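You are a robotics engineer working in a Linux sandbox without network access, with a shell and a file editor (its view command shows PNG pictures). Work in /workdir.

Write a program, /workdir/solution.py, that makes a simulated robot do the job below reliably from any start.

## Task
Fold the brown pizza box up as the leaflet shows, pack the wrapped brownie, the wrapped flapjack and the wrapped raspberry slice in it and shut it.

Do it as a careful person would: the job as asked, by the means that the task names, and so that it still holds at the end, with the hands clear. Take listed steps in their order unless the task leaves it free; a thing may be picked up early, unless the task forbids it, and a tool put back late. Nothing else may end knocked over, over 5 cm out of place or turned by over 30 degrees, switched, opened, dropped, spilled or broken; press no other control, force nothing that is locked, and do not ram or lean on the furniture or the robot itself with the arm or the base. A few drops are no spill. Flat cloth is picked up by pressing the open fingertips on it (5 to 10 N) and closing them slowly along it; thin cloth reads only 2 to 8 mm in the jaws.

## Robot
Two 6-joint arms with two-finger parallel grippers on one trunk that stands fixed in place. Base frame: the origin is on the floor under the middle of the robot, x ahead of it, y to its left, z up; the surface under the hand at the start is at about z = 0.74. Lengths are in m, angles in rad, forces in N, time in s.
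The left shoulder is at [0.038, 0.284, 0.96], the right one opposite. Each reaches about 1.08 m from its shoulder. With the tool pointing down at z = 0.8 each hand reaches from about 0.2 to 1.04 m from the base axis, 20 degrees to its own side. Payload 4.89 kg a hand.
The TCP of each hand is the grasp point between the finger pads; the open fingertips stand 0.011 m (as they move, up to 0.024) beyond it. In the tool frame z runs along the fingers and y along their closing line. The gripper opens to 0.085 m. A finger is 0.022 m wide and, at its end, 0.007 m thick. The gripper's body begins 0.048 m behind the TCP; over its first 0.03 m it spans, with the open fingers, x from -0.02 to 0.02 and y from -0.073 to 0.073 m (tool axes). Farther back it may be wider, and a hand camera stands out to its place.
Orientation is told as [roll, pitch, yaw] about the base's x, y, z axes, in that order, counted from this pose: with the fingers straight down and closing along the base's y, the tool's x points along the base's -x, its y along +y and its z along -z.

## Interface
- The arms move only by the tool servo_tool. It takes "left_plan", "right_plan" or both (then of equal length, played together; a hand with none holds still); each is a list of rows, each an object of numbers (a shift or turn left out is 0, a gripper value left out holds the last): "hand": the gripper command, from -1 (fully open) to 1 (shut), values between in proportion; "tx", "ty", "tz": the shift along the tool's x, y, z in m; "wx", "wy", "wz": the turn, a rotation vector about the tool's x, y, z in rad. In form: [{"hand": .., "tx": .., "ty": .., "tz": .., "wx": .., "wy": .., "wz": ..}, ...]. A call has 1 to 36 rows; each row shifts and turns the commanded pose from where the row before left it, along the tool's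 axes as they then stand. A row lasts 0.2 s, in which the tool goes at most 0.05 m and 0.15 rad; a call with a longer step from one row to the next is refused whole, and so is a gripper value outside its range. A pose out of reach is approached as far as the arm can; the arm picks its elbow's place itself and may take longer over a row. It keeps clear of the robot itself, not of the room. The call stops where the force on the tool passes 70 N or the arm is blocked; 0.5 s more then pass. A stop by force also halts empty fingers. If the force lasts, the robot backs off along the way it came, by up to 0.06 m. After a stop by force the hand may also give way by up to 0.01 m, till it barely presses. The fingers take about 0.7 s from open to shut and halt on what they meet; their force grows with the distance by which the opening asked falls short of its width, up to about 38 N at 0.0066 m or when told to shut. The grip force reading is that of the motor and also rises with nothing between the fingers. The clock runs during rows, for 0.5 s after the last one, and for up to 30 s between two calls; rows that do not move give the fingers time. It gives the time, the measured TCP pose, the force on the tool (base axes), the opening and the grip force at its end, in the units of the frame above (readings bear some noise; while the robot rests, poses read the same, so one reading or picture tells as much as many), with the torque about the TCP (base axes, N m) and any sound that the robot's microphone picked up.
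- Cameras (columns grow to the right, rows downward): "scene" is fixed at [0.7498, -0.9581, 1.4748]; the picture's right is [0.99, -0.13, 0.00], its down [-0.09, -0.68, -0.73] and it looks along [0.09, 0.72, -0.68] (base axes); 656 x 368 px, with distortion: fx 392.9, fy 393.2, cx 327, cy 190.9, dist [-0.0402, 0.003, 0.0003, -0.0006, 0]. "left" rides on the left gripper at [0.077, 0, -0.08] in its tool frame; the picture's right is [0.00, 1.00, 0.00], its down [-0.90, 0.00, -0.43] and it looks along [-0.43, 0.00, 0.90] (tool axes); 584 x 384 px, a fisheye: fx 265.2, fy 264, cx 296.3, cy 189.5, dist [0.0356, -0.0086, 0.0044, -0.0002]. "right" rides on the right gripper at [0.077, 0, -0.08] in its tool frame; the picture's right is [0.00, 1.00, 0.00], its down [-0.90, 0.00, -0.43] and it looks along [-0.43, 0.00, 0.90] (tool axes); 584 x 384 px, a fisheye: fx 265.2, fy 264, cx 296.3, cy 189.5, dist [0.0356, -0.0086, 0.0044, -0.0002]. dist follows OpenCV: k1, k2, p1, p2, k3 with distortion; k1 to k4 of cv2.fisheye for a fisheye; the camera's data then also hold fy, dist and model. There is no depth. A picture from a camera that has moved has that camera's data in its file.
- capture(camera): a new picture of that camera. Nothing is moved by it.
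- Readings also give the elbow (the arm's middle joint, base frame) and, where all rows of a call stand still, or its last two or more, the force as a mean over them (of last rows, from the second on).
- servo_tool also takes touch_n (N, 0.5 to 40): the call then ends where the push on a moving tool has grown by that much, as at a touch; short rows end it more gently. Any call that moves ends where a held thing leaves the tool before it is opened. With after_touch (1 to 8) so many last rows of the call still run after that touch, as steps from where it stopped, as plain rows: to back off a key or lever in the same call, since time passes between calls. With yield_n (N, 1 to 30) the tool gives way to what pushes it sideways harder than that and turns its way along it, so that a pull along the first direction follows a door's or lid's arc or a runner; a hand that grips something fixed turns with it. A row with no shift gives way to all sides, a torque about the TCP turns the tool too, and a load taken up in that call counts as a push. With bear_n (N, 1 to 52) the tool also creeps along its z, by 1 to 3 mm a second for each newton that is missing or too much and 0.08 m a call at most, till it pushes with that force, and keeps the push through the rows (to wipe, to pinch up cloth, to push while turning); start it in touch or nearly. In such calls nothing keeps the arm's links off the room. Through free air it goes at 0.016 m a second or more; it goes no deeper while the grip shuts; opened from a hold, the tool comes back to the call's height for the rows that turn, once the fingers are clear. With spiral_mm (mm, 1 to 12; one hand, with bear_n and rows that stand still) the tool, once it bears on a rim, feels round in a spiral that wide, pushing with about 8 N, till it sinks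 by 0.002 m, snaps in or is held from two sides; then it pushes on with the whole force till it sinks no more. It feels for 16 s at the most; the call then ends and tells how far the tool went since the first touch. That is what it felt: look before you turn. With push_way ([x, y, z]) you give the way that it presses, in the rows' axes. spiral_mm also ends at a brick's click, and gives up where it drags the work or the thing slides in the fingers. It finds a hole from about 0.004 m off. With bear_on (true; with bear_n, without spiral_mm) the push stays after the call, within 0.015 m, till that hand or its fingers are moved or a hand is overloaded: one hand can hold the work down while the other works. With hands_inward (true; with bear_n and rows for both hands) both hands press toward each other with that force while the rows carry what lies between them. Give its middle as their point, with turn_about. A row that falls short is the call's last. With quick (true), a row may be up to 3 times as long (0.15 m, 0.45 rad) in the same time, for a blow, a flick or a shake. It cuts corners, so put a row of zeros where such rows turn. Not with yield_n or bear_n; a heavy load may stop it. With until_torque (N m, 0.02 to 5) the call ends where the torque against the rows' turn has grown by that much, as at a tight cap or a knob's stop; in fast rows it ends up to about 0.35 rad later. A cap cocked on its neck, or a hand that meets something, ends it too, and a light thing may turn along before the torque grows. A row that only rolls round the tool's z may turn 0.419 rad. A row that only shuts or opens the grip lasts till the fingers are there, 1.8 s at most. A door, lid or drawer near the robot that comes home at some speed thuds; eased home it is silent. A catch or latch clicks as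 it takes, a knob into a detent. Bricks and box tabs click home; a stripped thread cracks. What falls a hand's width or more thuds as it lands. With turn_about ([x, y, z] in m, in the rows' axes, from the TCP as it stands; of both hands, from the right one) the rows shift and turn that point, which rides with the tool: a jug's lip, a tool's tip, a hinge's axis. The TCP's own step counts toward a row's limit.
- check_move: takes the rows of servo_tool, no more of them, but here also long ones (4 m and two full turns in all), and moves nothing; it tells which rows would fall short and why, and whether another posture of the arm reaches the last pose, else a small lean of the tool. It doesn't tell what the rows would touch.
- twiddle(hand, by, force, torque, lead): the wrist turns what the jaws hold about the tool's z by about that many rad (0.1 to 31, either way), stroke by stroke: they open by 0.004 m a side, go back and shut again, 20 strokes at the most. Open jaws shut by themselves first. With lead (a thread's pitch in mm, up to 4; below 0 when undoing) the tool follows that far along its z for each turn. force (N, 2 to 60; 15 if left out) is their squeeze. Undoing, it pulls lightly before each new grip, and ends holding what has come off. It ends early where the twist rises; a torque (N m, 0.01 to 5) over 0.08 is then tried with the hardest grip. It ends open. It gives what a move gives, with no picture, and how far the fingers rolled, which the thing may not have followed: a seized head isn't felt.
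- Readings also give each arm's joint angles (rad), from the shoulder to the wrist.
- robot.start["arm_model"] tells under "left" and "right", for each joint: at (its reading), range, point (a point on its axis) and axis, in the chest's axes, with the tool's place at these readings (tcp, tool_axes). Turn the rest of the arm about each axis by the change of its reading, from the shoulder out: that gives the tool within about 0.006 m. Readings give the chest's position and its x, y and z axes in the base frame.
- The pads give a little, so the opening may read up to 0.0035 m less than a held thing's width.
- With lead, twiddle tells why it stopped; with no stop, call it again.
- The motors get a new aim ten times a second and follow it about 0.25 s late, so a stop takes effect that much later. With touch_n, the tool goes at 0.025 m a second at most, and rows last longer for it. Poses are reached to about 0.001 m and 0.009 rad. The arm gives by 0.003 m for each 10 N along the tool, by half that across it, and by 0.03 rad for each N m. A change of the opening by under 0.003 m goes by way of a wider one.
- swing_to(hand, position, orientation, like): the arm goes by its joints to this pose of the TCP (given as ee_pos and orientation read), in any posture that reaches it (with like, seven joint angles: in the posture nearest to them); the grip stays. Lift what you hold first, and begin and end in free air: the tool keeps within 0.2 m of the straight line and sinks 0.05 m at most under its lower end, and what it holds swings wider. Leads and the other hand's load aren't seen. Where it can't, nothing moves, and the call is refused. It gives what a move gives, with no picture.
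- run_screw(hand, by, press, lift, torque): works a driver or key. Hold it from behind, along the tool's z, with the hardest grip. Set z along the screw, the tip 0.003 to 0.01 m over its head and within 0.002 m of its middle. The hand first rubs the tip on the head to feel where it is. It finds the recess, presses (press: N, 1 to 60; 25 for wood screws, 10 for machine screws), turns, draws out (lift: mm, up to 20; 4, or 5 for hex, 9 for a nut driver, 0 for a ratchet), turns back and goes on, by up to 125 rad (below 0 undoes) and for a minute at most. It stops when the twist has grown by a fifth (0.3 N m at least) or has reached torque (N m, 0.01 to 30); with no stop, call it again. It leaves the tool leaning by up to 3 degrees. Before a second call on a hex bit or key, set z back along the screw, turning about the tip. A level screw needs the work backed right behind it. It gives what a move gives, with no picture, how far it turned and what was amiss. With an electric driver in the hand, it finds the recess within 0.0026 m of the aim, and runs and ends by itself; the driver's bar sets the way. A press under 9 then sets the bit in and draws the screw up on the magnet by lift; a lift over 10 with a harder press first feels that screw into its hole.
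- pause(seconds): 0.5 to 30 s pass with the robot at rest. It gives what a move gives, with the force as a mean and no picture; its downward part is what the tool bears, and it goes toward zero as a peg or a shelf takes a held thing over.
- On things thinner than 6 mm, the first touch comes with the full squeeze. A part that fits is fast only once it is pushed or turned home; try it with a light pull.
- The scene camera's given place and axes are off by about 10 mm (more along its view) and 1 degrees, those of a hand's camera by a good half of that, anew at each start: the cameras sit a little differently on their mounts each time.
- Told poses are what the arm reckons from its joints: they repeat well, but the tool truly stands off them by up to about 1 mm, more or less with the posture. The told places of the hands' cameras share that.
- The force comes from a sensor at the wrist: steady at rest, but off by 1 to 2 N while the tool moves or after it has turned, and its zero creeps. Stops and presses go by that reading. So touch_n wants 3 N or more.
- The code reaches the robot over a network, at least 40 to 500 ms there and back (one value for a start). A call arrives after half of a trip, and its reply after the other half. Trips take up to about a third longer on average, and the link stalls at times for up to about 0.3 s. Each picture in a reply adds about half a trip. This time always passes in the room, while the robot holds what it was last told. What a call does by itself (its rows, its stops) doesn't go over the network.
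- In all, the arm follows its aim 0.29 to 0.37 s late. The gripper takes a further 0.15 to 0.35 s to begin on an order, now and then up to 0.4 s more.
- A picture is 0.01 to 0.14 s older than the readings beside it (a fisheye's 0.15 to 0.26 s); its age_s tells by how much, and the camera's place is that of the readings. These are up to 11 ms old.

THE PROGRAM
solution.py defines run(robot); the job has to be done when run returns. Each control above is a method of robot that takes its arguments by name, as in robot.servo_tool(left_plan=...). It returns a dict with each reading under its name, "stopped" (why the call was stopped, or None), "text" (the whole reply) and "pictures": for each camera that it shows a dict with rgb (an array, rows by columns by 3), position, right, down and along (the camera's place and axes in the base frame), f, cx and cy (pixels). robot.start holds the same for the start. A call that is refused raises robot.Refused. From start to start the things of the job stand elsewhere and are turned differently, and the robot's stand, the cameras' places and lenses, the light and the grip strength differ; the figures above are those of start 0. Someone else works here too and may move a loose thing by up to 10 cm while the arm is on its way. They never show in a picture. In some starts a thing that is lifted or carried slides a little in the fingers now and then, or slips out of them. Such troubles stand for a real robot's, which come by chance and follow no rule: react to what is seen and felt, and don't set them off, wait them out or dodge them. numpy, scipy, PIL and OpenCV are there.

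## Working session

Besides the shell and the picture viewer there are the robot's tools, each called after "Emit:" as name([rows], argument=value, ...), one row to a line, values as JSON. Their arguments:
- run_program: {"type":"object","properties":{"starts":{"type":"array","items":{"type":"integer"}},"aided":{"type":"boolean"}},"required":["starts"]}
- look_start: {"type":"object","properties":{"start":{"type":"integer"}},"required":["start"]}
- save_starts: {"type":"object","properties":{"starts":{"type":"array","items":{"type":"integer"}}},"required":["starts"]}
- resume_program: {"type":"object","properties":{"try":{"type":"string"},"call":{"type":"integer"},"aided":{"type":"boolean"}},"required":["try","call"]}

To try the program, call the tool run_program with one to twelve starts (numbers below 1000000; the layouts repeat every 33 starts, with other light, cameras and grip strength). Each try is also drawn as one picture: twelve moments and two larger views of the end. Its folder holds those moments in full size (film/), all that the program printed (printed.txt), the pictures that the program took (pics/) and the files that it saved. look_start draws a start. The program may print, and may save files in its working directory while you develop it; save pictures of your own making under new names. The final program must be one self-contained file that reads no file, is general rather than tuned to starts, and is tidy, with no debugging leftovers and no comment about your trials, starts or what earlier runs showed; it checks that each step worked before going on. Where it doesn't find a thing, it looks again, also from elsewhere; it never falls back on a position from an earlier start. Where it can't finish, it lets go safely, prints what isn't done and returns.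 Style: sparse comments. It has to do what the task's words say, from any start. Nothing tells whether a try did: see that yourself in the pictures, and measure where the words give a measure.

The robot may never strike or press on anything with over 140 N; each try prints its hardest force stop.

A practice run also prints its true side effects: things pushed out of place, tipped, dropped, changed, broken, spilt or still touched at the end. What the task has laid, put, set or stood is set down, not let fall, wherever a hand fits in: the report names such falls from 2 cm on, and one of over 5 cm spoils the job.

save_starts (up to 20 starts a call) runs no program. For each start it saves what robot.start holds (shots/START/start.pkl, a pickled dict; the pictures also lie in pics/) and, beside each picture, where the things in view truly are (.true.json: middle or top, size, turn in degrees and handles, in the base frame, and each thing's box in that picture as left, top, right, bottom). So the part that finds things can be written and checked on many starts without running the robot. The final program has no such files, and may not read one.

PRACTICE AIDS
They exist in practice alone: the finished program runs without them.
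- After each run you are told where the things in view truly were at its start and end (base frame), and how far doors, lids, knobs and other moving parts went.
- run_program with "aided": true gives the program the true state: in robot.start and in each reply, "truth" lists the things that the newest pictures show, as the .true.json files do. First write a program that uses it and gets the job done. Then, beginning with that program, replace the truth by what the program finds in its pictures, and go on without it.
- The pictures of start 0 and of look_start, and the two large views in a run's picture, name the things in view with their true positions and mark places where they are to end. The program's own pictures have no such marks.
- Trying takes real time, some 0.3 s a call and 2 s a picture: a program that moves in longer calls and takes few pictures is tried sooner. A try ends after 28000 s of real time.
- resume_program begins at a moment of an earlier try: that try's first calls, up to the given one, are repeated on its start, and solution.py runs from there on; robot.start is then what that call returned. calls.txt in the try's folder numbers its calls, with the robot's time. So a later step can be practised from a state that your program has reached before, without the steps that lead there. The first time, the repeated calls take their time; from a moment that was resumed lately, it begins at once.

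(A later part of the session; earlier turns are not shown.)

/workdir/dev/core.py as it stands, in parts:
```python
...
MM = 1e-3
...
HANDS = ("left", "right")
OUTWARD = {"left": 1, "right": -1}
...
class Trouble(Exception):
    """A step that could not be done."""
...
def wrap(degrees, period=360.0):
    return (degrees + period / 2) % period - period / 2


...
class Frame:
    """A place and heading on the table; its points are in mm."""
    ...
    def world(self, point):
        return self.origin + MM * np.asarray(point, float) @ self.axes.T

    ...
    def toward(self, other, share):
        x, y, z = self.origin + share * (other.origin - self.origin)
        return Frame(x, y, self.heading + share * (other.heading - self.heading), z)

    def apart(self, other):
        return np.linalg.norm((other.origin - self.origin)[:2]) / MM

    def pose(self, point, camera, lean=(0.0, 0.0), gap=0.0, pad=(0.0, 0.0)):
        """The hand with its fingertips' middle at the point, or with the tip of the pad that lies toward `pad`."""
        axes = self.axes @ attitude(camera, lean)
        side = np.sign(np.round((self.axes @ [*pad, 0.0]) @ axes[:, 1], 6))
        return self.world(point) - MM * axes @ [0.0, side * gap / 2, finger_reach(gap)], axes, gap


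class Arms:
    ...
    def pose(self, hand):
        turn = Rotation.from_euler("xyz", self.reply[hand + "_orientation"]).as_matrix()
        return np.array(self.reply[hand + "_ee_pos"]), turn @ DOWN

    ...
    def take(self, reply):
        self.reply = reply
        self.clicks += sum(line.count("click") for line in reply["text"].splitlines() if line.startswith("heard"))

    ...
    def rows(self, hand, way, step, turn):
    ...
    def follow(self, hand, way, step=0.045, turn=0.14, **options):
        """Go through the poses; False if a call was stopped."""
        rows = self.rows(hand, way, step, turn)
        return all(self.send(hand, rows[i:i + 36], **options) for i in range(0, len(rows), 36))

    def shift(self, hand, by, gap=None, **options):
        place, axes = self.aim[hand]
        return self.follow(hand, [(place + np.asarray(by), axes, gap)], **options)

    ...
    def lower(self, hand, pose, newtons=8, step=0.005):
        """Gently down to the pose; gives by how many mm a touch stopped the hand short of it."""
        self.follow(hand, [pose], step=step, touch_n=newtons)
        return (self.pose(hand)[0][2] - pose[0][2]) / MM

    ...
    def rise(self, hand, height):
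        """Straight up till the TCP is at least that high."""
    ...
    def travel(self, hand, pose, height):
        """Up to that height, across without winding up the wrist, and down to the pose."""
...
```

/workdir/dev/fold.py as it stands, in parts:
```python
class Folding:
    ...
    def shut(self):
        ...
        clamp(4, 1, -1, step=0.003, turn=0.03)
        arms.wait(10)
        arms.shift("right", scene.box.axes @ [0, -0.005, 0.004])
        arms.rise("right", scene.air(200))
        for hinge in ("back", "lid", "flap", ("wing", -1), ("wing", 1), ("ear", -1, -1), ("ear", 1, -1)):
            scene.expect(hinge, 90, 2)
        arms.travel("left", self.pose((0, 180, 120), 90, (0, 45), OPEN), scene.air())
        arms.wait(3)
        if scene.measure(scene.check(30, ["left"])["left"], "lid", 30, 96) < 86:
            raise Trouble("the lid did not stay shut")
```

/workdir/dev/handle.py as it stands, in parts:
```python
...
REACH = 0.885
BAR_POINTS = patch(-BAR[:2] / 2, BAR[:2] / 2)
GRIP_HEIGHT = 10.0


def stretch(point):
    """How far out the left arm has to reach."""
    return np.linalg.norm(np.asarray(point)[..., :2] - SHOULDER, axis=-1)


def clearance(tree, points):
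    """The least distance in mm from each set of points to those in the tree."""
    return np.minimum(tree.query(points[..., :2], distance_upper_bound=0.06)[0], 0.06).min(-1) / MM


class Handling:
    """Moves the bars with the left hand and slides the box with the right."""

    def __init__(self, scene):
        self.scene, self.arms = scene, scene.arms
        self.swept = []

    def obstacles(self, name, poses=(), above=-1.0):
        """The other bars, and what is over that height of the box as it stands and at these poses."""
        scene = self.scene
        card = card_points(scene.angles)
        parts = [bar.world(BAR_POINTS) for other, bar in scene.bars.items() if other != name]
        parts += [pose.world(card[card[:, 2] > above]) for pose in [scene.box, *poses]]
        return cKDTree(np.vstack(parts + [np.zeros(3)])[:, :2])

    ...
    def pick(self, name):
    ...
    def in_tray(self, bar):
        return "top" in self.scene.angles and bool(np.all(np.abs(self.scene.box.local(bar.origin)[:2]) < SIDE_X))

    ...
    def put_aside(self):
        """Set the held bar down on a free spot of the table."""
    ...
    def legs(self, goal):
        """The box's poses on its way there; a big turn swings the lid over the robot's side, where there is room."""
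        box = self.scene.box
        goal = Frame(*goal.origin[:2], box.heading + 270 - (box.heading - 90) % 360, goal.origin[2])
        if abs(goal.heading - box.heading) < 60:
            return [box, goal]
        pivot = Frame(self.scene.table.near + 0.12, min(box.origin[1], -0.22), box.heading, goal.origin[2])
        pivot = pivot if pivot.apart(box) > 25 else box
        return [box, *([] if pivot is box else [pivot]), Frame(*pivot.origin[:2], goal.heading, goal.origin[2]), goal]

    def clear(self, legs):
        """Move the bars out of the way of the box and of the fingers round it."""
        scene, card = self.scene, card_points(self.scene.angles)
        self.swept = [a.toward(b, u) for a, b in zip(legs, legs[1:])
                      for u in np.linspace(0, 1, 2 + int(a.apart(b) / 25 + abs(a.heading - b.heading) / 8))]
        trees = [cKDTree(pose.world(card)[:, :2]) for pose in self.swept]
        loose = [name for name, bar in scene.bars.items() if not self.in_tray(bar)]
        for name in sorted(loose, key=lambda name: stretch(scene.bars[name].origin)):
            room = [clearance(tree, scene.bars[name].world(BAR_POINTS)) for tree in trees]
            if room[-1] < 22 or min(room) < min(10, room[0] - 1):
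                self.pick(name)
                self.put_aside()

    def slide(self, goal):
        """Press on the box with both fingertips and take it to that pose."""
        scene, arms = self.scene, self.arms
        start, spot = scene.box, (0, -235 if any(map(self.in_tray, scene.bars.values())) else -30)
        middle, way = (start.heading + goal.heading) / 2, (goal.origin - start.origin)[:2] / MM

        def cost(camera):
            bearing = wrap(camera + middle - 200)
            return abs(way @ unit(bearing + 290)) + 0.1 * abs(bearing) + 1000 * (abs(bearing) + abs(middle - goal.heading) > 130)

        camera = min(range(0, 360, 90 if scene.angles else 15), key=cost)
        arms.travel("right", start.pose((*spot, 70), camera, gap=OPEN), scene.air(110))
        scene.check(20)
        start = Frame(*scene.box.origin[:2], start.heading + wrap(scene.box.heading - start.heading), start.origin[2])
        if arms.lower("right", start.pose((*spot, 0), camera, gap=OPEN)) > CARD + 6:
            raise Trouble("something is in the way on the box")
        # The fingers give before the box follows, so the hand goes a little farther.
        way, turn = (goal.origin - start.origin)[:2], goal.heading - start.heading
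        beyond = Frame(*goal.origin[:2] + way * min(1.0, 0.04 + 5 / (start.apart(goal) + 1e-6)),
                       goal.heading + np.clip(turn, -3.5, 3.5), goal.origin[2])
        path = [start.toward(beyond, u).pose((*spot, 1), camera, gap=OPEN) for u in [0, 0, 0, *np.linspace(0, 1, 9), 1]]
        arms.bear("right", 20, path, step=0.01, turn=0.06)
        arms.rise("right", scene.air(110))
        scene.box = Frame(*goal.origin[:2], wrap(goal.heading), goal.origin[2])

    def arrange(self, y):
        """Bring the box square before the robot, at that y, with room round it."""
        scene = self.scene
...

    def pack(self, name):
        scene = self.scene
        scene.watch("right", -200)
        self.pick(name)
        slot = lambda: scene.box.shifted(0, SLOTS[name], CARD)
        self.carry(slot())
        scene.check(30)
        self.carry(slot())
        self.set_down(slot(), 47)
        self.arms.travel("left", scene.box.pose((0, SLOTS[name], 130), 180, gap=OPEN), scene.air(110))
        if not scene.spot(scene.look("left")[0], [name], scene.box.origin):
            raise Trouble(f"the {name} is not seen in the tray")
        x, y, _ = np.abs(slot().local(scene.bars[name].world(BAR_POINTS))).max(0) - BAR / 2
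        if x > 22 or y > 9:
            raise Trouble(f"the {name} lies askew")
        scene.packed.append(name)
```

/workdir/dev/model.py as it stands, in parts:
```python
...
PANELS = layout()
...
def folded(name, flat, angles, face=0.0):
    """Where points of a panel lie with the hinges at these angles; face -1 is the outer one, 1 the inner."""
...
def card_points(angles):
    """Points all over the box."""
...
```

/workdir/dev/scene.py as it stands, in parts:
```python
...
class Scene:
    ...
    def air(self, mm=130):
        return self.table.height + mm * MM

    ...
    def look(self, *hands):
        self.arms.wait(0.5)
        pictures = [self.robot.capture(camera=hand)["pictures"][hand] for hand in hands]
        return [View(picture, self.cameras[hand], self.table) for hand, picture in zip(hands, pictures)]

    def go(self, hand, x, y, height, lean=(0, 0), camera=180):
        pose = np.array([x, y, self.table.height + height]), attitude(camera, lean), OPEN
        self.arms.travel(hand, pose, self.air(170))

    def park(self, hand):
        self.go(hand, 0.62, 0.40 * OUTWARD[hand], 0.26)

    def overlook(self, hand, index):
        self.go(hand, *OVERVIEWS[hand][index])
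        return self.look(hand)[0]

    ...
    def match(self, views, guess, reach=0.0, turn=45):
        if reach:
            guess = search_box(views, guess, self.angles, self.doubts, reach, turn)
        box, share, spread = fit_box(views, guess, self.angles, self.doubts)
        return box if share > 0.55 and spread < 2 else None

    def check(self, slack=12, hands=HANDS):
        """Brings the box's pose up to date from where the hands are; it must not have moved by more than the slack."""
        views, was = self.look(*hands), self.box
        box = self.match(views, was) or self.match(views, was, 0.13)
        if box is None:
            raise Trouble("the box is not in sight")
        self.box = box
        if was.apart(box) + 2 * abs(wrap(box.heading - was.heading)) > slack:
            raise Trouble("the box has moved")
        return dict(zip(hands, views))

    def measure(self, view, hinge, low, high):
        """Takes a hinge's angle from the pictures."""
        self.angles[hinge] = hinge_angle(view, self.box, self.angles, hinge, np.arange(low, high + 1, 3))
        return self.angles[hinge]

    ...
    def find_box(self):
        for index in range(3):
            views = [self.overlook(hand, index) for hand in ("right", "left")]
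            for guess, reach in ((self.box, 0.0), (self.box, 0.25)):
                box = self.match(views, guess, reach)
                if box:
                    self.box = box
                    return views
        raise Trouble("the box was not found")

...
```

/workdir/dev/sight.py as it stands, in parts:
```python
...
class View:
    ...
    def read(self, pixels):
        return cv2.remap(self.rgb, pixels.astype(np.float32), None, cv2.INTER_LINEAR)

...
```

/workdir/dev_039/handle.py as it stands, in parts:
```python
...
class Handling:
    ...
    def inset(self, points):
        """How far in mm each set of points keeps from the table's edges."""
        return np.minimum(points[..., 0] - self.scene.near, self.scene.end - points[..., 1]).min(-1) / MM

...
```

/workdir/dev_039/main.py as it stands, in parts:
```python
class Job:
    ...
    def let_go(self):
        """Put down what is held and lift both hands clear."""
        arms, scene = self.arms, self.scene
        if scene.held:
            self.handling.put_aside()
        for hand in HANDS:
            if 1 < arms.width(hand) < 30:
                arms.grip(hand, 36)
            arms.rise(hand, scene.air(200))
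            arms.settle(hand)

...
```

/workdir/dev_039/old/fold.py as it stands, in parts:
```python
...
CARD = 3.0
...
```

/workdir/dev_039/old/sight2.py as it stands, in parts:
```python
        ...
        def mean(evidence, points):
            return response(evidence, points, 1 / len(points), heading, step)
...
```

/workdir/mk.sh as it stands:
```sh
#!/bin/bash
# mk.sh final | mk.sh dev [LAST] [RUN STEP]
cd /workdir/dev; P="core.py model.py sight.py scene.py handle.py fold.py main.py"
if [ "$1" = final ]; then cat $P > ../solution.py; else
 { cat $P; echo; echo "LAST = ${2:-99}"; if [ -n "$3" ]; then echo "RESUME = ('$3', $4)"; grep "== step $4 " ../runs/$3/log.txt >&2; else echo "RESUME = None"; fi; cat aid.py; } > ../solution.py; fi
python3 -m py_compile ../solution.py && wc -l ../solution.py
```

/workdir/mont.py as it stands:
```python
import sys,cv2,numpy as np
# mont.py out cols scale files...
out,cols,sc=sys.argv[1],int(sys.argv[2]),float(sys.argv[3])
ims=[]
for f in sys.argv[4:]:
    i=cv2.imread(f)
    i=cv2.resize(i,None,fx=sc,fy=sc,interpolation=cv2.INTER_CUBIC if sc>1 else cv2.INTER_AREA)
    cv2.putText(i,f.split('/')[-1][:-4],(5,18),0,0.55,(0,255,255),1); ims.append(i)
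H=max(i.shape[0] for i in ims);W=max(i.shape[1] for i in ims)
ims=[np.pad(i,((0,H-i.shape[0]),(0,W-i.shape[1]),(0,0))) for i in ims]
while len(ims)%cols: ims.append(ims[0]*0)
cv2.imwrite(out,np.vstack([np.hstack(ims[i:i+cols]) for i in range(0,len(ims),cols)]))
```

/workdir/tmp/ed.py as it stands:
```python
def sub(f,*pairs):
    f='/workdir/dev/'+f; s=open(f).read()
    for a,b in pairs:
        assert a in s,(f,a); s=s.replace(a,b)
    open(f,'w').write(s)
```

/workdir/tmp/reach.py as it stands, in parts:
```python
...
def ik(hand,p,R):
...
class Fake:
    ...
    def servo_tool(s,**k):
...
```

View /workdir/tmp/m.png

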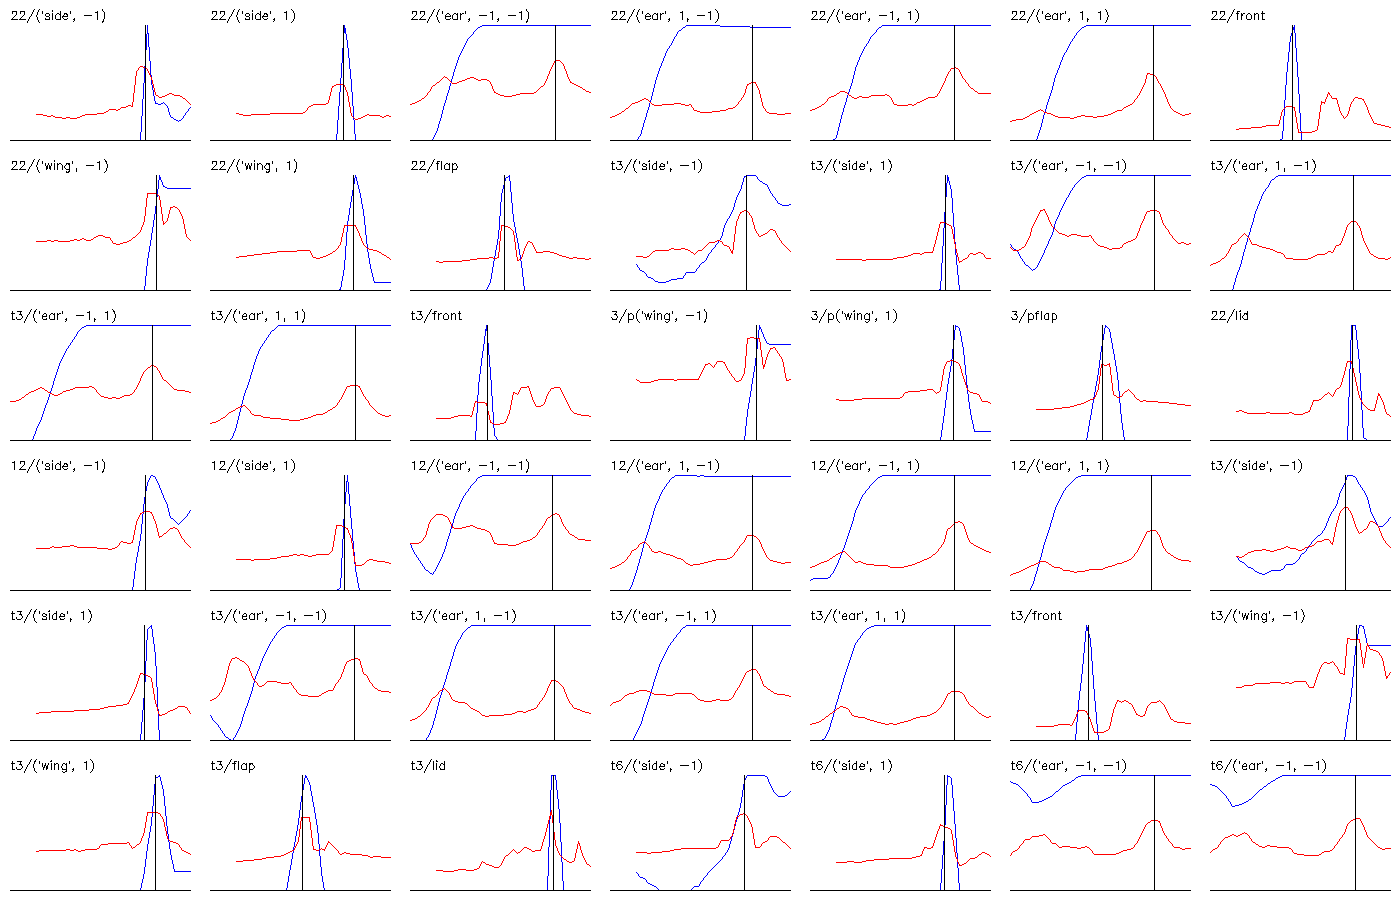

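```bash
cd /workdir && sed -n 30,66p runs/040_start8/log.txt | cut -c1-170; python3 mont.py tmp/m.png 2 1 runs/040_start7/p494_l.png runs/040_start7/p708_l.png $(ls runs/040_start6/p4*_l.png | tail -1) $(ls runs/040_start12/p4*_l.png | tail -1)
```

```text
   fit n1 (789.2,-231.6)-174.3 q0.93 s0.16 err [ 1.2 -0.6] 0.7
   table {'height': np.float64(0.7402000963998715), 'near': np.float64(0.5780000000000001), 'end': np.float64(0.4500000000000002)} [array([-0.532, -0.013, -4.649, -0.185,
== step 1 find the bars (['brownie', 'flapjack', 'raspberry slice'],) call 33 real 58
#34 63s overlook.go.travel L(46.4,-418.8,279.4) F(0,1,-1) w85
#35 64s overlook.go.travel L(45.8,-417.3,279.6) F(0,0,-1) w85
#37 65s find_bars.overlook.look p037_l
   bar rasp [897. 210.] 97 err [-5.9  0.9] 0.6
   bar brow [683. 270.] 95 err [-2.8 -0. ] 0.3
   bar flap [930.  51.] 72 err [-5.3  2.6] 0.5
== step 2 fold the sides up (-1,) call 37 real 67
#38 70s pick.draw.travel L(-176.2,-261.6,49.1) F(1,-1,-1) w0
#39 71s pick.draw.travel L(-177.3,-261.4,49.7) F(2,-1,-1) w0
#40 74s pick.draw.lower L(-177.1,-261.5,23.4) F(-1,-0,1) w0 flap=(936,48,751)71/t0 stop 8 (left hand): the force on the tool changed by as much as was asked; 
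#41 77s pick.draw.bear L(-97.6,-299.8,23.5) F(-4,2,9) w0 box=(761,-231,741)-163/t0 flap=(853,78,751)72/t0
#42 78s draw.rise.shift L(-96.0,-300.6,79.8) F(-1,0,-1) w0 box=(761,-232,742)-163/t0 flap=(852,79,751)72/t0
#43 79s draw.rise.settle L(-96.1,-300.6,80.2) F(-1,0,-1) w0
#44 81s pick.draw.settle L(-96.1,-300.5,80.2) F(-0,0,-1) w0
#45 83s draw.go.travel L(-58.9,-307.7,189.4) F(-2,1,1) w85
#46 84s draw.go.travel L(-59.5,-308.5,189.4) F(-2,1,1) w85
#48 85s pick.draw.look p048_l
   bar flap [849.  80.] 73 err [-3.5  0.7] 0.9
#49 89s clear.pick.travel L(-89.9,-303.7,84.3) F(-4,5,5) w63
#51 90s clear.pick.look p051_l
   bar flap [851.  80.] 73 err [-1.4  0.9] 0.6
   bar rasp [899. 211.] 96 err [-3.9  1.8] 0.1
#52 93s clear.pick.travel L(-92.1,-304.3,33.6) F(-5,5,5) w63
#53 94s clear.pick.lower L(-92.4,-304.3,14.1) F(-0,0,-0) w63
#54 97s clear.pick.grip L(-92.4,-304.3,9.9) F(-0,-0,0) w40 box=(760,-232,742)-163/t0 flap=(851,79,751)73/t0
#55 100s put_aside.carry.travel L(58.8,-640.6,48.9) F(2,-3,-4) w40 flap=(667,400,790)0/t0
#56 101s put_aside.carry.travel L(57.6,-640.1,47.9) F(3,-3,-4) w40 flap=(668,400,789)0/t0
#57 104s put_aside.set_down.lower L(56.8,-640.7,10.0) F(-0,-0,1) w40 flap=(668,400,751)0/t0 stop 9 (left hand): the force on the tool changed by as much as was asked; 
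#58 106s put_aside.set_down.grip L(56.8,-640.7,12.5) F(-0,-0,-0) w55
#59 107s set_down.rise.shift L(57.3,-640.5,89.7) F(-1,-1,-0) w55
#60 108s put_aside.set_down.settle L(57.1,-640.5,89.7) F(-1,-1,-0) w55
#61 111s arrange.go.travel L(46.4,-417.5,278.3) F(-0,-1,-1) w85
#62 112s arrange.go.travel L(45.9,-418.5,279.4) F(0,-1,-1) w85
#63 115s arrange.slide.travel R(0.1,-31.0,70.7) F(1,1,-0) w85
```

View /workdir/tmp/m.png

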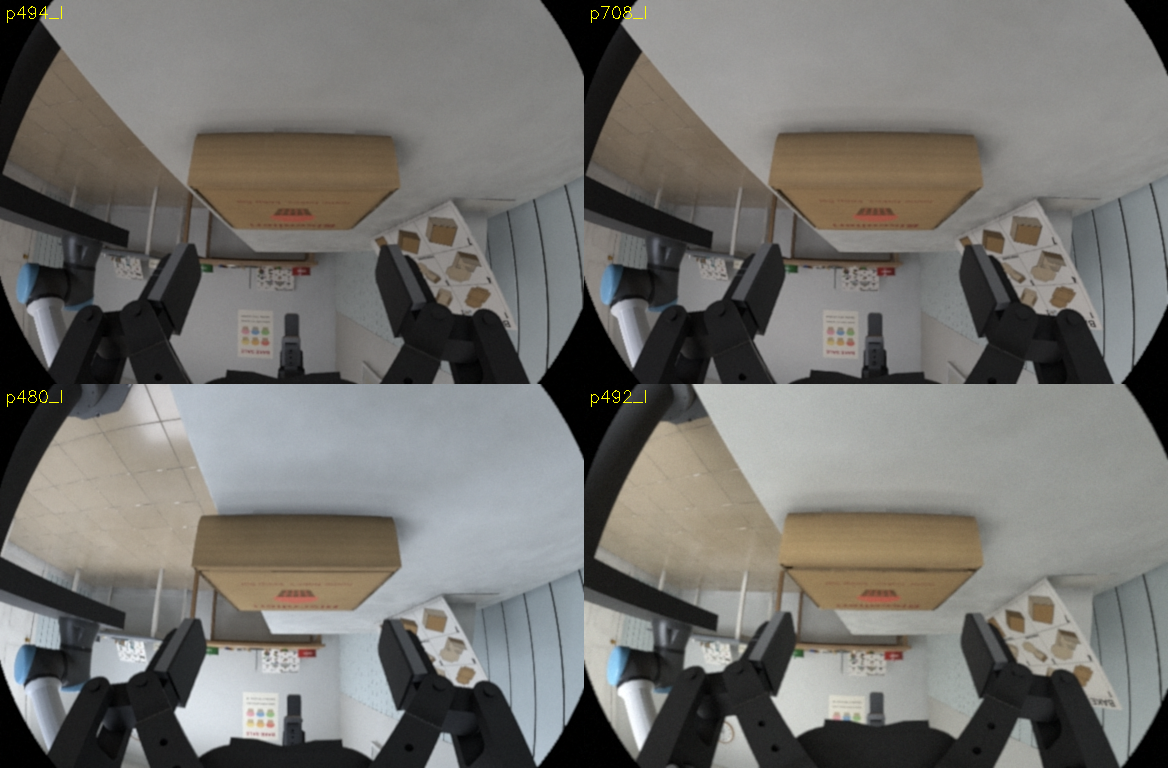

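```bash
cd /workdir && python3 - <<'E'
import sys,re; sys.path.insert(0,'tmp')
from ed import sub
s=open('dev/handle.py').read()
a=s.index('    def clear(self, legs):'); b=s.index('    def pack(self, name):')
s=s[:a]+'''    def clear(self, legs):
        """Move the bars out of the way of the box and of the fingers round it; tells whether any was."""
        scene, card, moved = self.scene, card_points(self.scene.angles), False
        self.swept = [a.toward(b, u) for a, b in zip(legs, legs[1:])
                      for u in np.linspace(0, 1, 2 + int(a.apart(b) / 25 + abs(a.heading - b.heading) / 8))]
        trees = [cKDTree(pose.world(card)[:, :2]) for pose in self.swept]
        loose = [name for name, bar in scene.bars.items() if not self.in_tray(bar)]
        for name in sorted(loose, key=lambda name: stretch(scene.bars[name].origin)):
            room = [clearance(tree, scene.bars[name].world(BAR_POINTS)) for tree in trees]
            if room[-1] < 22 or min(room) < min(10, room[0] - 1):
                scene.park("right")
                self.pick(name)
                self.put_aside()
                moved = True
        return moved

    def presses(self, path):
        """Where the hands can press on flat card all along the path: both far apart, or else one of them."""
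        scene, tree, tracks = self.scene, self.obstacles(None, above=8), []
        for name, (_, _, outline) in PANELS.items():
            spot = folded(name, [outline.mean(0)], scene.angles)[0]
            track = np.array([pose.world(spot) for pose in path])
            if (np.ptp(outline, axis=0).min() > 30 and spot[2] < CARD and scene.table.inset(track).min() > 10
                    and clearance(tree, track[:1]) > 28):
                tracks.append((spot, track))
        left, right = ([(spot, track) for spot, track in tracks if stretch(track * [1, side, 1]).max() < REACH]
                       for side in (1, -1))
        options = [(min((a - b)[:, 1].min() / MM, 240) - 0.02 * np.linalg.norm([p, q]), {"right": q, "left": p})
                   for p, a in left for q, b in right if (a - b)[:, 1].min() > 0.11]
        options += [(-np.linalg.norm(spot), {hand: spot}) for hand, ones in zip(HANDS, (left, right)) for spot, _ in ones]
        if not options:
            raise Trouble("no flat card can be reached")
        return max(options, key=lambda option: option[0])[1]

    def slide(self, goal):
        """Press on the card with the shut fingers and take it toward that pose."""
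        scene, arms = self.scene, self.arms
        goal = scene.box.toward(goal, 48 / max(abs(goal.heading - scene.box.heading), 48))
        spots = self.presses([scene.box.toward(goal, u) for u in np.linspace(0, 1, 7)])

        def tips(hand, box, z):
            spot, side = Frame(*box.world(spots[hand])[:2], 0, box.origin[2]), OUTWARD[hand]
            return spot.pose((0, 0, z), 180 - 90 * side, (0, 15 * side))

        scene.part()
        for hand in spots:
            arms.travel(hand, tips(hand, scene.box, 75), scene.air(110))
        scene.check(20)
        start, low = scene.box, {}
        goal.heading = start.heading + wrap(goal.heading - start.heading)
        for hand in spots:
            arms.follow(hand, [tips(hand, start, 25)])
            low[hand] = arms.lower(hand, tips(hand, start, 0), 5) - 5
            if low[hand] > 5:
                raise Trouble("something is in the way on the box")
        path = [start.toward(goal, u) for u in [0, 0, 0, *np.linspace(0, 1, 28), 1, 1]]
        arms.together({hand: [tips(hand, box, low[hand]) for box in path] + [tips(hand, goal, 20)] for hand in spots})
        for hand in spots:
            arms.rise(hand, scene.air(110))
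        scene.box = Frame(*goal.origin[:2], wrap(goal.heading), goal.origin[2]) if len(spots) > 1 else \\
            Frame(*(start.origin + goal.world(*spots.values()) - start.world(*spots.values()))[:2], start.heading, goal.origin[2])

    def arrange(self, y):
        """Bring the box square before the robot, at that y, with room round it."""
        scene = self.scene
        goal = Frame(np.clip(scene.table.near + 0.078, 0.735, 0.755), y, 0, scene.table.height)
        for _ in range(12):
            placed = scene.box.apart(goal) < 22 and scene.box.origin[0] < 0.772 and abs(scene.box.heading) < 4.5
            legs = [scene.box] * 2 if placed else self.legs(goal)
            if not self.clear(legs):
                if placed:
                    return
                self.slide(legs[1])
            scene.find_box()
        raise Trouble("the box could not be moved into place")

'''+s[b:]
s=s.replace('''        scene.box = Frame(*goal.origin[:2], wrap(goal.heading), goal.origin[2]) if len(spots) > 1 else \\
            Frame(*(start.origin + goal.world(*spots.values()) - start.world(*spots.values()))[:2], start.heading, goal.origin[2])
''','''        scene.box = Frame(*goal.origin[:2], wrap((goal if len(spots) > 1 else start).heading), goal.origin[2])
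''').replace("Moves the bars with the left hand and slides the box with the right.","Moves the bars with the left hand and slides the box with both.")
open('dev/handle.py','w').write(s)
sub('core.py',('''    def shift(self, hand''','''    def together(self, ways):
        """The hands through their poses at once, a row for each."""
        self.take(self.robot.servo_tool(**{hand + "_plan": self.rows(hand, way, 1, 1) for hand, way in ways.items()}))
        for hand in ways:
            self.aim[hand] = self.pose(hand)
            self.bearing.add(hand)

    def shift(self, hand'''))
sub('scene.py',('''    def overlook(self''','''    def inmost(self):
        """The hands, that one first which is farther from its own side."""
        return sorted(HANDS, key=lambda hand: OUTWARD[hand] * self.arms.aim[hand][0][1])

    def part(self):
        for hand in self.inmost():
            self.park(hand)

    def overlook(self'''),
('''            views = [self.overlook(hand, index) for hand in ("right", "left")]
            for guess, reach in ((self.box, 0.0), (self.box, 0.25)):
                box = self.match(views, guess, reach)
                if box:
                    self.box = box
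                    return views
''','''            views = [self.overlook(hand, index) for hand in self.inmost()]
            for reach, turn in ((0.0, 0), (0.25, 45), (0.25, 180)):
                box = self.match(views, self.box, reach, turn)
                if box:
                    self.box = box
                    return
'''))
sub('main.py',("            for hand in HANDS:\n                self.scene.go(","            for hand in self.scene.inmost():\n                self.scene.go("))
sub('fold.py',('''        if scene.measure(scene.check(30, ["left"])["left"], "lid", 30, 96) < 86:
''','''        if scene.measure(*scene.look("left"), "lid", 30, 96) < 86:
'''))
sub('scene.py',("def check(self, slack=12, hands=HANDS):","def check(self, slack=12):"),("self.look(*hands), self.box","self.look(*HANDS), self.box"),("dict(zip(hands, views))","dict(zip(HANDS, views))"))
E
./mk.sh dev 3
```

```text
1425 ../solution.py
```

Emit:
run_program(starts=[8,14], aided=true)

```text
start 8: the program ran to its end; ended at 2388 s after 1328 calls; force stops 0; side effects: none; picture: runs/041_start8/film.png
truly, at the start (base frame, m): brown pizza box middle [0.788, -0.231, 0.741], turned 5.0 degrees; wrapped brownie middle [0.686, 0.27, 0.751], turned -85.0 degrees; brown pizza box inside top [0.788, -0.229, 0.743], turned 5.0 degrees; wrapped flapjack middle [0.935, 0.048, 0.751], turned 71.0 degrees; wrapped raspberry slice middle [0.903, 0.209, 0.751], turned 96.0 degrees; brown pizza box left side middle [0.672, -0.241, 0.741], turned to 0.0 degrees (shut 90.0, open 0.0); brown pizza box left back ear middle [0.661, -0.12, 0.741], turned to 0.0 degrees (shut 90.0, open 0.0); brown pizza box left front ear middle [0.683, -0.363, 0.741], turned to -0.0 degrees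 (shut 90.0, open 0.0); brown pizza box back wall middle [0.777, -0.109, 0.741], turned to -0.0 degrees (shut 90.0, open 0.0); brown pizza box front wall middle [0.8, -0.352, 0.741], turned to -0.0 degrees (shut 90.0, open 0.0); brown pizza box wall top middle [0.802, -0.381, 0.741], turned to -0.0 degrees (shut 90.0, open 0.0); brown pizza box left lid wing middle [0.659, 0.001, 0.741], turned to 0.0 degrees (shut 90.0, open 0.0); brown pizza box inner wall middle [0.805, -0.409, 0.741], turned to 0.0 degrees (shut 90.0, open 0.0); brown pizza box lid flap middle [0.756, 0.12, 0.741], turned to 0.0 degrees (shut 90.0, open 0.0); brown pizza box right side middle [0.905, -0.22, 0.741], turned to 0.0 degrees (shut 90.0, open 0.0); brown pizza box lid middle [0.766, 0.008, 0.741], turned to 0.0 degrees (shut 90.0, open 0.0)
truly, at the end (base frame, m): brown pizza box middle [0.715, -0.235, 0.742], turned 57.0 degrees; wrapped brownie middle [0.686, 0.27, 0.751], turned -85.0 degrees; brown pizza box inside top [0.714, -0.234, 0.743], turned 57.0 degrees; wrapped flapjack middle [0.668, 0.4, 0.751], turned 0.0 degrees; wrapped raspberry slice middle [0.903, 0.209, 0.751], turned 96.0 degrees; brown pizza box left back ear middle [0.549, -0.267, 0.742], turned to 0.1 degrees (shut 90.0, open 0.0); brown pizza box left side middle [0.651, -0.333, 0.742], turned to 0.0 degrees (shut 90.0, open 0.0); brown pizza box left lid wing middle [0.453, -0.193, 0.741], turned to 0.0 degrees (shut 90.0, open 0.0); brown pizza box back wall middle [0.613, -0.169, 0.742], turned to 0.1 degrees (shut 90.0, open 0.0); brown pizza box lid middle [0.514, -0.105, 0.741], turned to -0.2 degrees (shut 90.0, open 0.0); brown pizza box left front ear middle [0.754, -0.4, 0.742], turned to -0.0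 degrees (shut 90.0, open 0.0); brown pizza box front wall middle [0.818, -0.301, 0.742], turned to 0.0 degrees (shut 90.0, open 0.0); brown pizza box lid flap middle [0.42, -0.044, 0.741], turned to -0.0 degrees (shut 90.0, open 0.0); brown pizza box right back ear middle [0.677, -0.071, 0.742], turned to 0.0 degrees (shut 90.0, open 0.0); brown pizza box wall top middle [0.842, -0.317, 0.742], turned to -0.0 degrees (shut 90.0, open 0.0)
truly, parts that move: brown pizza box left side turns from 90 (shut) to 0 (open) degrees: 0 at the start, 0 to 0.1 on the way, 0 at the end; brown pizza box left back ear turns from 90 (shut) to 0 (open) degrees: 0 at the start, 0 to 0.1 on the way, 0.1 at the end; brown pizza box left front ear turns from 90 (shut) to 0 (open) degrees: -0 at the start, -0 to -0 on the way, -0 at the end; brown pizza box back wall turns from 90 (shut) to 0 (open) degrees: -0 at the start, -0 to 0.1 on the way, 0.1 at the end; brown pizza box front wall turns from 90 (shut) to 0 (open) degrees: -0 at the start, -0 to -0 on the way, 0 at the end; brown pizza box wall top turns from 90 (shut) to 0 (open) degrees: -0 at the start, -0 to -0 on the way, -0 at the end; brown pizza box left lid wing turns from 90 (shut) to 0 (open) degrees: 0 at the start, 0 to 0.1 on the way, 0 at the end; brown pizza box inner wall turns from 90 (shut) to 0 (open) degrees: 0 at the start, 0 to 0 on the way, -0 at the end
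Could not fold the sides up yet: the box could not be moved into place.
Could not fold the sides up yet: the box could not be moved into place.
Could not fold the sides up yet: the box could not be moved into place.
Could not fold the sides up yet: the box could not be moved into place.
Could not fold the sides up yet: the box could not be moved into place.
Not done: fold the sides up, turn the ears in, fold the front wall up, lock the inner wall, fold the wings up, fold the flap up, pack the brownie, pack the flapjack, pack the raspberry slice, raise the lid, bend the lid over, shut the lid.

start 14: the program ran to its end; ended at 289 s after 161 calls; force stops 0; side effects: none; picture: runs/041_start14/film.png
truly, at the start (base frame, m): brown pizza box middle [0.792, -0.228, 0.741], turned 147.0 degrees; wrapped brownie middle [0.733, 0.141, 0.751], turned 159.0 degrees; brown pizza box inside top [0.791, -0.23, 0.743], turned 147.0 degrees; wrapped flapjack middle [0.821, 0.261, 0.751], turned 65.0 degrees; wrapped raspberry slice middle [0.964, 0.092, 0.751], turned 73.0 degrees; brown pizza box right back ear middle [0.627, -0.266, 0.741], turned to 0.0 degrees (shut 90.0, open 0.0); brown pizza box back wall middle [0.725, -0.331, 0.741], turned to -0.0 degrees (shut 90.0, open 0.0); brown pizza box right lid wing middle [0.569, -0.373, 0.741], turned to 0.0 degrees (shut 90.0, open 0.0); brown pizza box lid middle [0.661, -0.429, 0.741], turned to 0.0 degrees (shut 90.0, open 0.0); brown pizza box right side middle [0.694, -0.164, 0.741], turned to 0.0 degrees (shut 90.0, open 0.0); brown pizza box left back ear middle [0.823, -0.394, 0.741], turned to 0.0 degrees (shut 90.0, open 0.0); brown pizza box left lid wing middle [0.749, -0.49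, 0.741], turned to 0.0 degrees (shut 90.0, open 0.0); brown pizza box lid flap middle [0.599, -0.523, 0.741], turned to 0.0 degrees (shut 90.0, open 0.0); brown pizza box left side middle [0.89, -0.292, 0.741], turned to 0.0 degrees (shut 90.0, open 0.0); brown pizza box right front ear middle [0.761, -0.062, 0.741], turned to -0.0 degrees (shut 90.0, open 0.0); brown pizza box front wall middle [0.859, -0.126, 0.741], turned to -0.0 degrees (shut 90.0, open 0.0)
truly, at the end (base frame, m): brown pizza box middle [0.743, -0.066, 0.741], turned 179.0 degrees; wrapped brownie middle [0.678, 0.31, 0.751], turned 90.0 degrees; brown pizza box inside top [0.743, -0.067, 0.743], turned 179.0 degrees; wrapped flapjack middle [0.821, 0.261, 0.751], turned 65.0 degrees; wrapped raspberry slice middle [0.964, 0.092, 0.751], turned 73.0 degrees; brown pizza box right lid wing middle [0.631, -0.306, 0.742], turned to 0.0 degrees (shut 90.0, open 0.0); brown pizza box right back ear middle [0.642, -0.185, 0.767], turned to -8.7 degrees (shut 90.0, open 0.0); brown pizza box lid flap middle [0.735, -0.417, 0.741], turned to 0.0 degrees (shut 90.0, open 0.0); brown pizza box lid middle [0.738, -0.305, 0.742], turned to -0.0 degrees (shut 90.0, open 0.0); brown pizza box back wall middle [0.74, -0.188, 0.742], turned to 0.0 degrees (shut 90.0, open 0.0); brown pizza box right side middle [0.649, -0.064, 0.767], turned to 85.4 degrees (shut 90.0, open 0.0); brown pizza box right front ear middle [0.647, 0.059, 0.767], turned to -8.7 degrees (shut 90.0, open 0.0); brown pizza box inner wall middle [0.747, 0.114, 0.742], turned to -0.0 degrees (shut 90.0, open 0.0); brown pizza box left lid wing middle [0.845, -0.311, 0.742], turned to 0.0 degrees (shut 90.0, open 0.0)
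truly, parts that move: brown pizza box right back ear turns from 90 (shut) to 0 (open) degrees: 0 at the start, -20.8 to 0.2 on the way, -8.7 at the end; brown pizza box back wall turns from 90 (shut) to 0 (open) degrees: -0 at the start, -0 to 0.1 on the way, 0 at the end; brown pizza box right lid wing turns from 90 (shut) to 0 (open) degrees: 0 at the start, 0 to 0 on the way, 0 at the end; brown pizza box lid turns from 90 (shut) to 0 (open) degrees: 0 at the start, 0 to 0 on the way, -0 at the end; brown pizza box right side turns from 90 (shut) to 0 (open) degrees: 0 at the start, -0.1 to 143.6 on the way, 85.4 at the end; brown pizza box left back ear turns from 90 (shut) to 0 (open) degrees: 0 at the start, 0 to 0.2 on the way, 0 at the end; brown pizza box left lid wing turns from 90 (shut) to 0 (open) degrees: 0 at the start, 0 to 0 on the way, 0 at the end; brown pizza box lid flap turns from 90 (shut) to 0 (open) degrees: 0 at the start, 0 to 0 on the way, 0 at the end
Not done: fold the sides up, turn the ears in, fold the front wall up, lock the inner wall, fold the wings up, fold the flap up, pack the brownie, pack the flapjack, pack the raspberry slice, raise the lid, bend the lid over, shut the lid.
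```

```bash
cd /workdir; grep -E "slide.(lower|together)|^!!|   fit" runs/041_start14/log.txt | head -22 | cut -c1-190; echo; grep -E "slide.(lower|together)|^!!|   fit" runs/041_start8/log.txt | sed -n 5,36p | cut -c1-190
```

```text
   fit n2 (793.5,-227.3)-33.1 q0.94 s4.42 err [1.5 0.7] -0.1
   fit n8 (792.1,-227.8)-33.0 q0.96 s0.09 err [0.1 0.2] -0.0
   fit n1 (792.0,-228.1)-33.0 q0.91 s0.18 err [ 0.  -0.1] 0.0
   fit n1 (791.8,-227.3)-33.1 q0.94 s0.14 err [-0.2  0.7] -0.1
   fit n2 (792.2,-227.6)-33.0 q0.94 s0.15 err [0.2 0.4] -0.0
   fit n2 (792.2,-228.6)-33.0 q0.91 s0.21 err [ 0.2 -0.6] 0.0
#65 106s arrange.slide.lower R(-0.3,0.2,5.3) F(0,0,0) w0 stop 6 (right hand): the force on the tool changed by as much as was asked;
#66 114s arrange.slide.together R(-137.8,107.7,19.3) F(-0,-0,-1) w0 box=(761,-108,741)-29/t0
   fit n2 (737.8,-52.2)-38.6 q0.03 s7.85 err [-23.2  55.8] -9.6
   fit n2 (760.5,-107.6)-28.8 q0.97 s0.13 err [-0.5  0.4] 0.2
   fit n2 (760.6,-108.4)-28.9 q0.94 s0.10 err [-0.4 -0.4] 0.1
#88 147s arrange.slide.lower R(120.2,-124.7,5.3) F(-0,0,1) w0 box=(761,-108,742)-29/t0 stop 6 (right hand): the force on the tool changed by as much as was asked;
#90 150s arrange.slide.lower L(-0.6,122.5,5.9) F(-0,-0,2) w0 box=(761,-108,741)-29/t0 stop 6 (left hand): the force on the tool changed by as much as was asked; 
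#91 157s arrange.slide.together L(-102.6,132.9,19.2) F(-0,0,0) w0 R(122.2,-25.6,19.3) F(-0,0,-1) w0 box=(739,-66,742)-5/t0
   fit n2 (739.0,-65.5)-5.2 q0.97 s0.14 err [-0.   0.5] -0.2
   fit n2 (739.0,-66.0)-5.2 q0.92 s0.10 err [-0.  0.] -0.2
#115 194s arrange.slide.lower R(-0.6,-122.7,5.1) F(-0,0,1) w0 stop 6 (right hand): the force on the tool changed by as much as was asked;
#117 197s arrange.slide.lower L(-0.8,122.7,6.1) F(-1,-1,1) w0 box=(739,-66,741)-5/t0 stop 6 (left hand): the force on the tool changed by as much as was asked; 
#118 204s arrange.slide.together L(-16.1,122.0,18.7) F(-0,-0,-1) w0 R(8.3,-121.5,20.1) F(-0,0,-1) w0 box=(738,-65,742)-2/t0
   fit n2 (738.1,-64.5)-1.6 q0.94 s0.15 err [0.1 0.5] 0.4
   fit n2 (737.9,-64.9)-1.6 q0.92 s0.14 err [-0.1  0.1] 0.4
   fit n2 (738.9,-65.3)-1.7 q0.90 s0.24 err [-0.1  0.7] 0.3

   fit n2 (775.5,-228.1)-171.4 q0.10 s0.56 err [14.5  2.9] -8.4
   fit n2 (761.7,-232.1)-162.6 q0.98 s0.12 err [ 0.7 -1.1] 0.4
   fit n2 (760.8,-231.0)-162.4 q0.74 s0.13 err [-0.2  0. ] 0.6
#78 137s arrange.slide.lower R(121.4,124.9,5.3) F(-0,-0,1) w0 stop 6 (right hand): the force on the tool changed by as much as was asked;
#80 140s arrange.slide.lower L(-0.2,-123.0,4.7) F(-1,0,1) w0 stop 6 (left hand): the force on the tool changed by as much as was asked; 
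#81 148s arrange.slide.together L(58.9,-141.8,19.7) F(0,-0,-1) w0 R(179.8,106.4,19.6) F(-0,-0,0) w0 box=(705,-234,742)-164/t0
   fit n2 (705.5,-235.0)-163.7 q0.98 s0.13 err [ 0.5 -1. ] 0.3
   fit n2 (704.8,-233.3)-163.4 q0.68 s0.13 err [-0.2  0.7] 0.6
#104 186s arrange.slide.lower R(120.5,124.9,5.5) F(-2,0,2) w0 stop 6 (right hand): the force on the tool changed by as much as was asked;
#106 190s arrange.slide.lower L(-120.3,-125.2,4.6) F(0,1,1) w0 stop 6 (left hand): the force on the tool changed by as much as was asked; 
#107 197s arrange.slide.together L(11.7,-171.7,20.0) F(0,0,0) w0 R(-11.6,175.1,19.6) F(0,-0,0) w0 box=(710,-235,742)-123/t0
   fit n2 (711.5,-236.3)-122.3 q0.97 s0.17 err [ 1.5 -1.3] 0.7
   fit n2 (712.4,-235.3)-122.3 q0.91 s0.20 err [ 2.4 -0.3] 0.7
#128 230s arrange.slide.lower R(0.2,0.2,5.2) F(-0,-1,2) w0 box=(710,-235,741)-123/t0 stop 6 (right hand): the force on the tool changed by as much as was asked;
#129 238s arrange.slide.together R(0.3,0.1,19.6) F(-0,0,-0) w0 box=(711,-235,742)-123/t0
   fit n2 (711.5,-236.1)-122.3 q0.97 s0.16 err [ 0.5 -1.1] 0.7
   fit n2 (712.6,-235.4)-122.4 q0.93 s0.19 err [ 1.6 -0.4] 0.6
#149 268s arrange.slide.lower R(0.7,0.2,5.2) F(-0,0,1) w0 box=(711,-235,741)-123/t0 stop 6 (right hand): the force on the tool changed by as much as was asked;
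#150 276s arrange.slide.together R(0.6,0.0,19.5) F(0,-0,-0) w0
   fit n2 (711.8,-236.1)-122.3 q0.97 s0.17 err [ 0.8 -1.1] 0.7
   fit n2 (713.1,-235.3)-122.3 q0.91 s0.20 err [ 2.1 -0.3] 0.7
#170 306s arrange.slide.lower R(-0.3,0.9,5.3) F(0,-0,1) w0 stop 5 (right hand): the force on the tool changed by as much as was asked;
#171 313s arrange.slide.together R(0.2,-0.7,19.4) F(-0,-1,0) w0 box=(710,-235,741)-123/t0
   fit n2 (711.5,-236.2)-122.3 q0.97 s0.17 err [ 1.5 -1.2] 0.7
   fit n2 (712.5,-235.3)-122.4 q0.91 s0.19 err [ 2.5 -0.3] 0.6
#191 344s arrange.slide.lower R(-1.0,0.5,5.3) F(-0,-0,1) w0 stop 6 (right hand): the force on the tool changed by as much as was asked;
#192 351s arrange.slide.together R(0.6,-0.5,19.6) F(-0,1,-1) w0 box=(710,-236,741)-123/t0
   fit n2 (711.0,-236.4)-122.3 q0.97 s0.17 err [ 1.  -0.4] 0.7
   fit n2 (712.0,-235.8)-122.5 q0.93 s0.19 err [2.  0.2] 0.5
#210 379s arrange.slide.lower R(0.2,0.4,5.2) F(-1,0,1) w0 stop 6 (right hand): the force on the tool changed by as much as was asked;
#211 387s arrange.slide.together R(-0.3,-0.1,19.5) F(-1,-0,-0) w0 box=(711,-235,742)-123/t0
   fit n2 (711.7,-236.4)-122.3 q0.97 s0.16 err [ 0.7 -1.4] 0.7
```

```bash
cd /workdir && python3 - <<'E'
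import sys,re; sys.path.insert(0,'tmp')
from ed import sub
sub('handle.py',
("stretch(track * [1, side, 1]).max() < REACH]","stretch(track * [1, side, 1]).max() < 0.92]"),
('''        goal = scene.box.toward(goal, 48 / max(abs(goal.heading - scene.box.heading), 48))
        spots = self.presses([scene.box.toward(goal, u) for u in np.linspace(0, 1, 7)])
''','''        goal, spots = self.stage(goal)
'''),
('''    def slide(self, goal):''','''    def stage(self, goal):
        """As much of the way as both hands can take the box in one go, and where they press for it."""
        box, turn = self.scene.box, abs(goal.heading - self.scene.box.heading)
        for share in np.array([1.0, 0.6, 0.3, 1.0]) * 50 / max(turn, 50):
            spots = self.presses([box.toward(goal, u) for u in np.linspace(0, CREEP * share, 7)])
            if len(spots) > 1:
                break
        return box.toward(goal, share), spots

    def slide(self, goal):'''),
('''        path = [start.toward(goal, u) for u in [0, 0, 0, *np.linspace(0, 1, 28), 1, 1]]
        arms.together({hand: [tips(hand, box, low[hand]) for box in path] + [tips(hand, goal, 20)] for hand in spots})
''','''        path = [start.toward(goal, CREEP * u) for u in [0, 0, 0, *np.linspace(0, 1, 28), 1, 1]]
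        arms.together({hand: [*(tips(hand, box, low[hand]) for box in path), tips(hand, path[-1], 20)] for hand in spots})
'''),
("GRIP_HEIGHT = 10.0\n","GRIP_HEIGHT = 10.0\n# Card creeps under dragging fingers, so they go this much farther.\nCREEP = 1.13\n"),
("min(box.origin[1], -0.22), box.heading","-0.19, box.heading"),
("pivot.apart(box) > 25","pivot.apart(box) > 35"),
)
E
cat > tmp/arr.py <<'E'
exec(open('/workdir/tmp/reach.py').read().split("if __name__")[0])
rng=np.random.default_rng(0); from collections import Counter
C=Counter(); worst=99
for i in range(150):
    job=Job(Fake()); sc=job.scene; H=job.handling; sc.table.near=rng.uniform(.56,.68); sc.table.end=.4
    sc.box=b0=Frame(max(sc.table.near+.1,rng.uniform(.74,.86)),rng.uniform(-.36,-.08),rng.uniform(-180,180) if i%2 else rng.uniform(-40,40),.74)
    goal=Frame(np.clip(sc.table.near + 0.078, 0.735, 0.755), -.065, 0, .74); tr=[]
    for n in range(13):
        if sc.box.apart(goal) < 22 and sc.box.origin[0] < 0.772 and abs(sc.box.heading) < 4.5: break
        g,sp=H.stage(H.legs(goal)[1]); f=rng.uniform(.75,.92)*CREEP
        for h in sp:
            for u,z in((0,110),(CREEP/2,0),(CREEP,110)):
                p,R,_=Frame(*sc.box.toward(g,u).world(sp[h])[:2],0,.74).pose((0,0,z),180-90*OUTWARD[h],(0,15*OUTWARD[h])); worst=min(worst,ik(h,p,R)[0])
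        nb=sc.box.toward(g,f)
        if len(sp)==1: s=list(sp.values())[0]; nb=Frame(*(sc.box.origin+nb.world(s)-sc.box.world(s))[:2],sc.box.heading,.74)
        nb.heading=wrap(nb.heading); sc.box=nb; tr.append((len(sp),*np.round(nb.origin[:2]*1000).astype(int).tolist(),round(nb.heading)))
    C[i%2,n]+=1
    if n>9: print(round(sc.table.near,3),b0.origin[:2],round(b0.heading),tr[:8])
print(sorted(C.items()),worst)
E
python3 tmp/arr.py
```

```text
0.662 [ 0.82 -0.28] 92 [(2, 808, -257, 92), (1, 781, -188, 92), (2, 781, -188, 139), (2, 781, -188, 169), (2, 781, -188, -149), (2, 781, -188, -119), (2, 781, -188, -105), (2, 781, -188, -58)]
0.679 [ 0.84 -0.19] -110 [(2, 800, -190, -110), (1, 800, -190, -110), (1, 800, -190, -110), (1, 800, -190, -110), (1, 800, -190, -110), (1, 800, -190, -110), (1, 800, -190, -110), (1, 800, -190, -110)]
[((0, 1), 51), ((0, 2), 22), ((0, 3), 2), ((1, 1), 14), ((1, 2), 12), ((1, 3), 10), ((1, 4), 9), ((1, 5), 8), ((1, 6), 8), ((1, 7), 8), ((1, 8), 2), ((1, 9), 2), ((1, 10), 1), ((1, 12), 1)] 11.246640527185603
```

```bash
cd /workdir && python3 - <<'E'
import sys,re; sys.path.insert(0,'tmp')
from ed import sub
sub('handle.py',
("        box = self.scene.box\n        goal = Frame(","        box, near = self.scene.box, self.scene.table.near\n        goal = Frame("),
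("Frame(self.scene.table.near + 0.12, -0.19, box.heading","Frame(near + 0.12, np.interp(near, [0.58, 0.68], [-0.19, -0.1]), box.heading"))
E
python3 tmp/arr.py; ./mk.sh dev
```

```text
[((0, 1), 49), ((0, 2), 25), ((0, 3), 1), ((1, 1), 18), ((1, 2), 13), ((1, 3), 7), ((1, 4), 10), ((1, 5), 12), ((1, 6), 9), ((1, 7), 6)] -10.572119589024265
1435 ../solution.py
```

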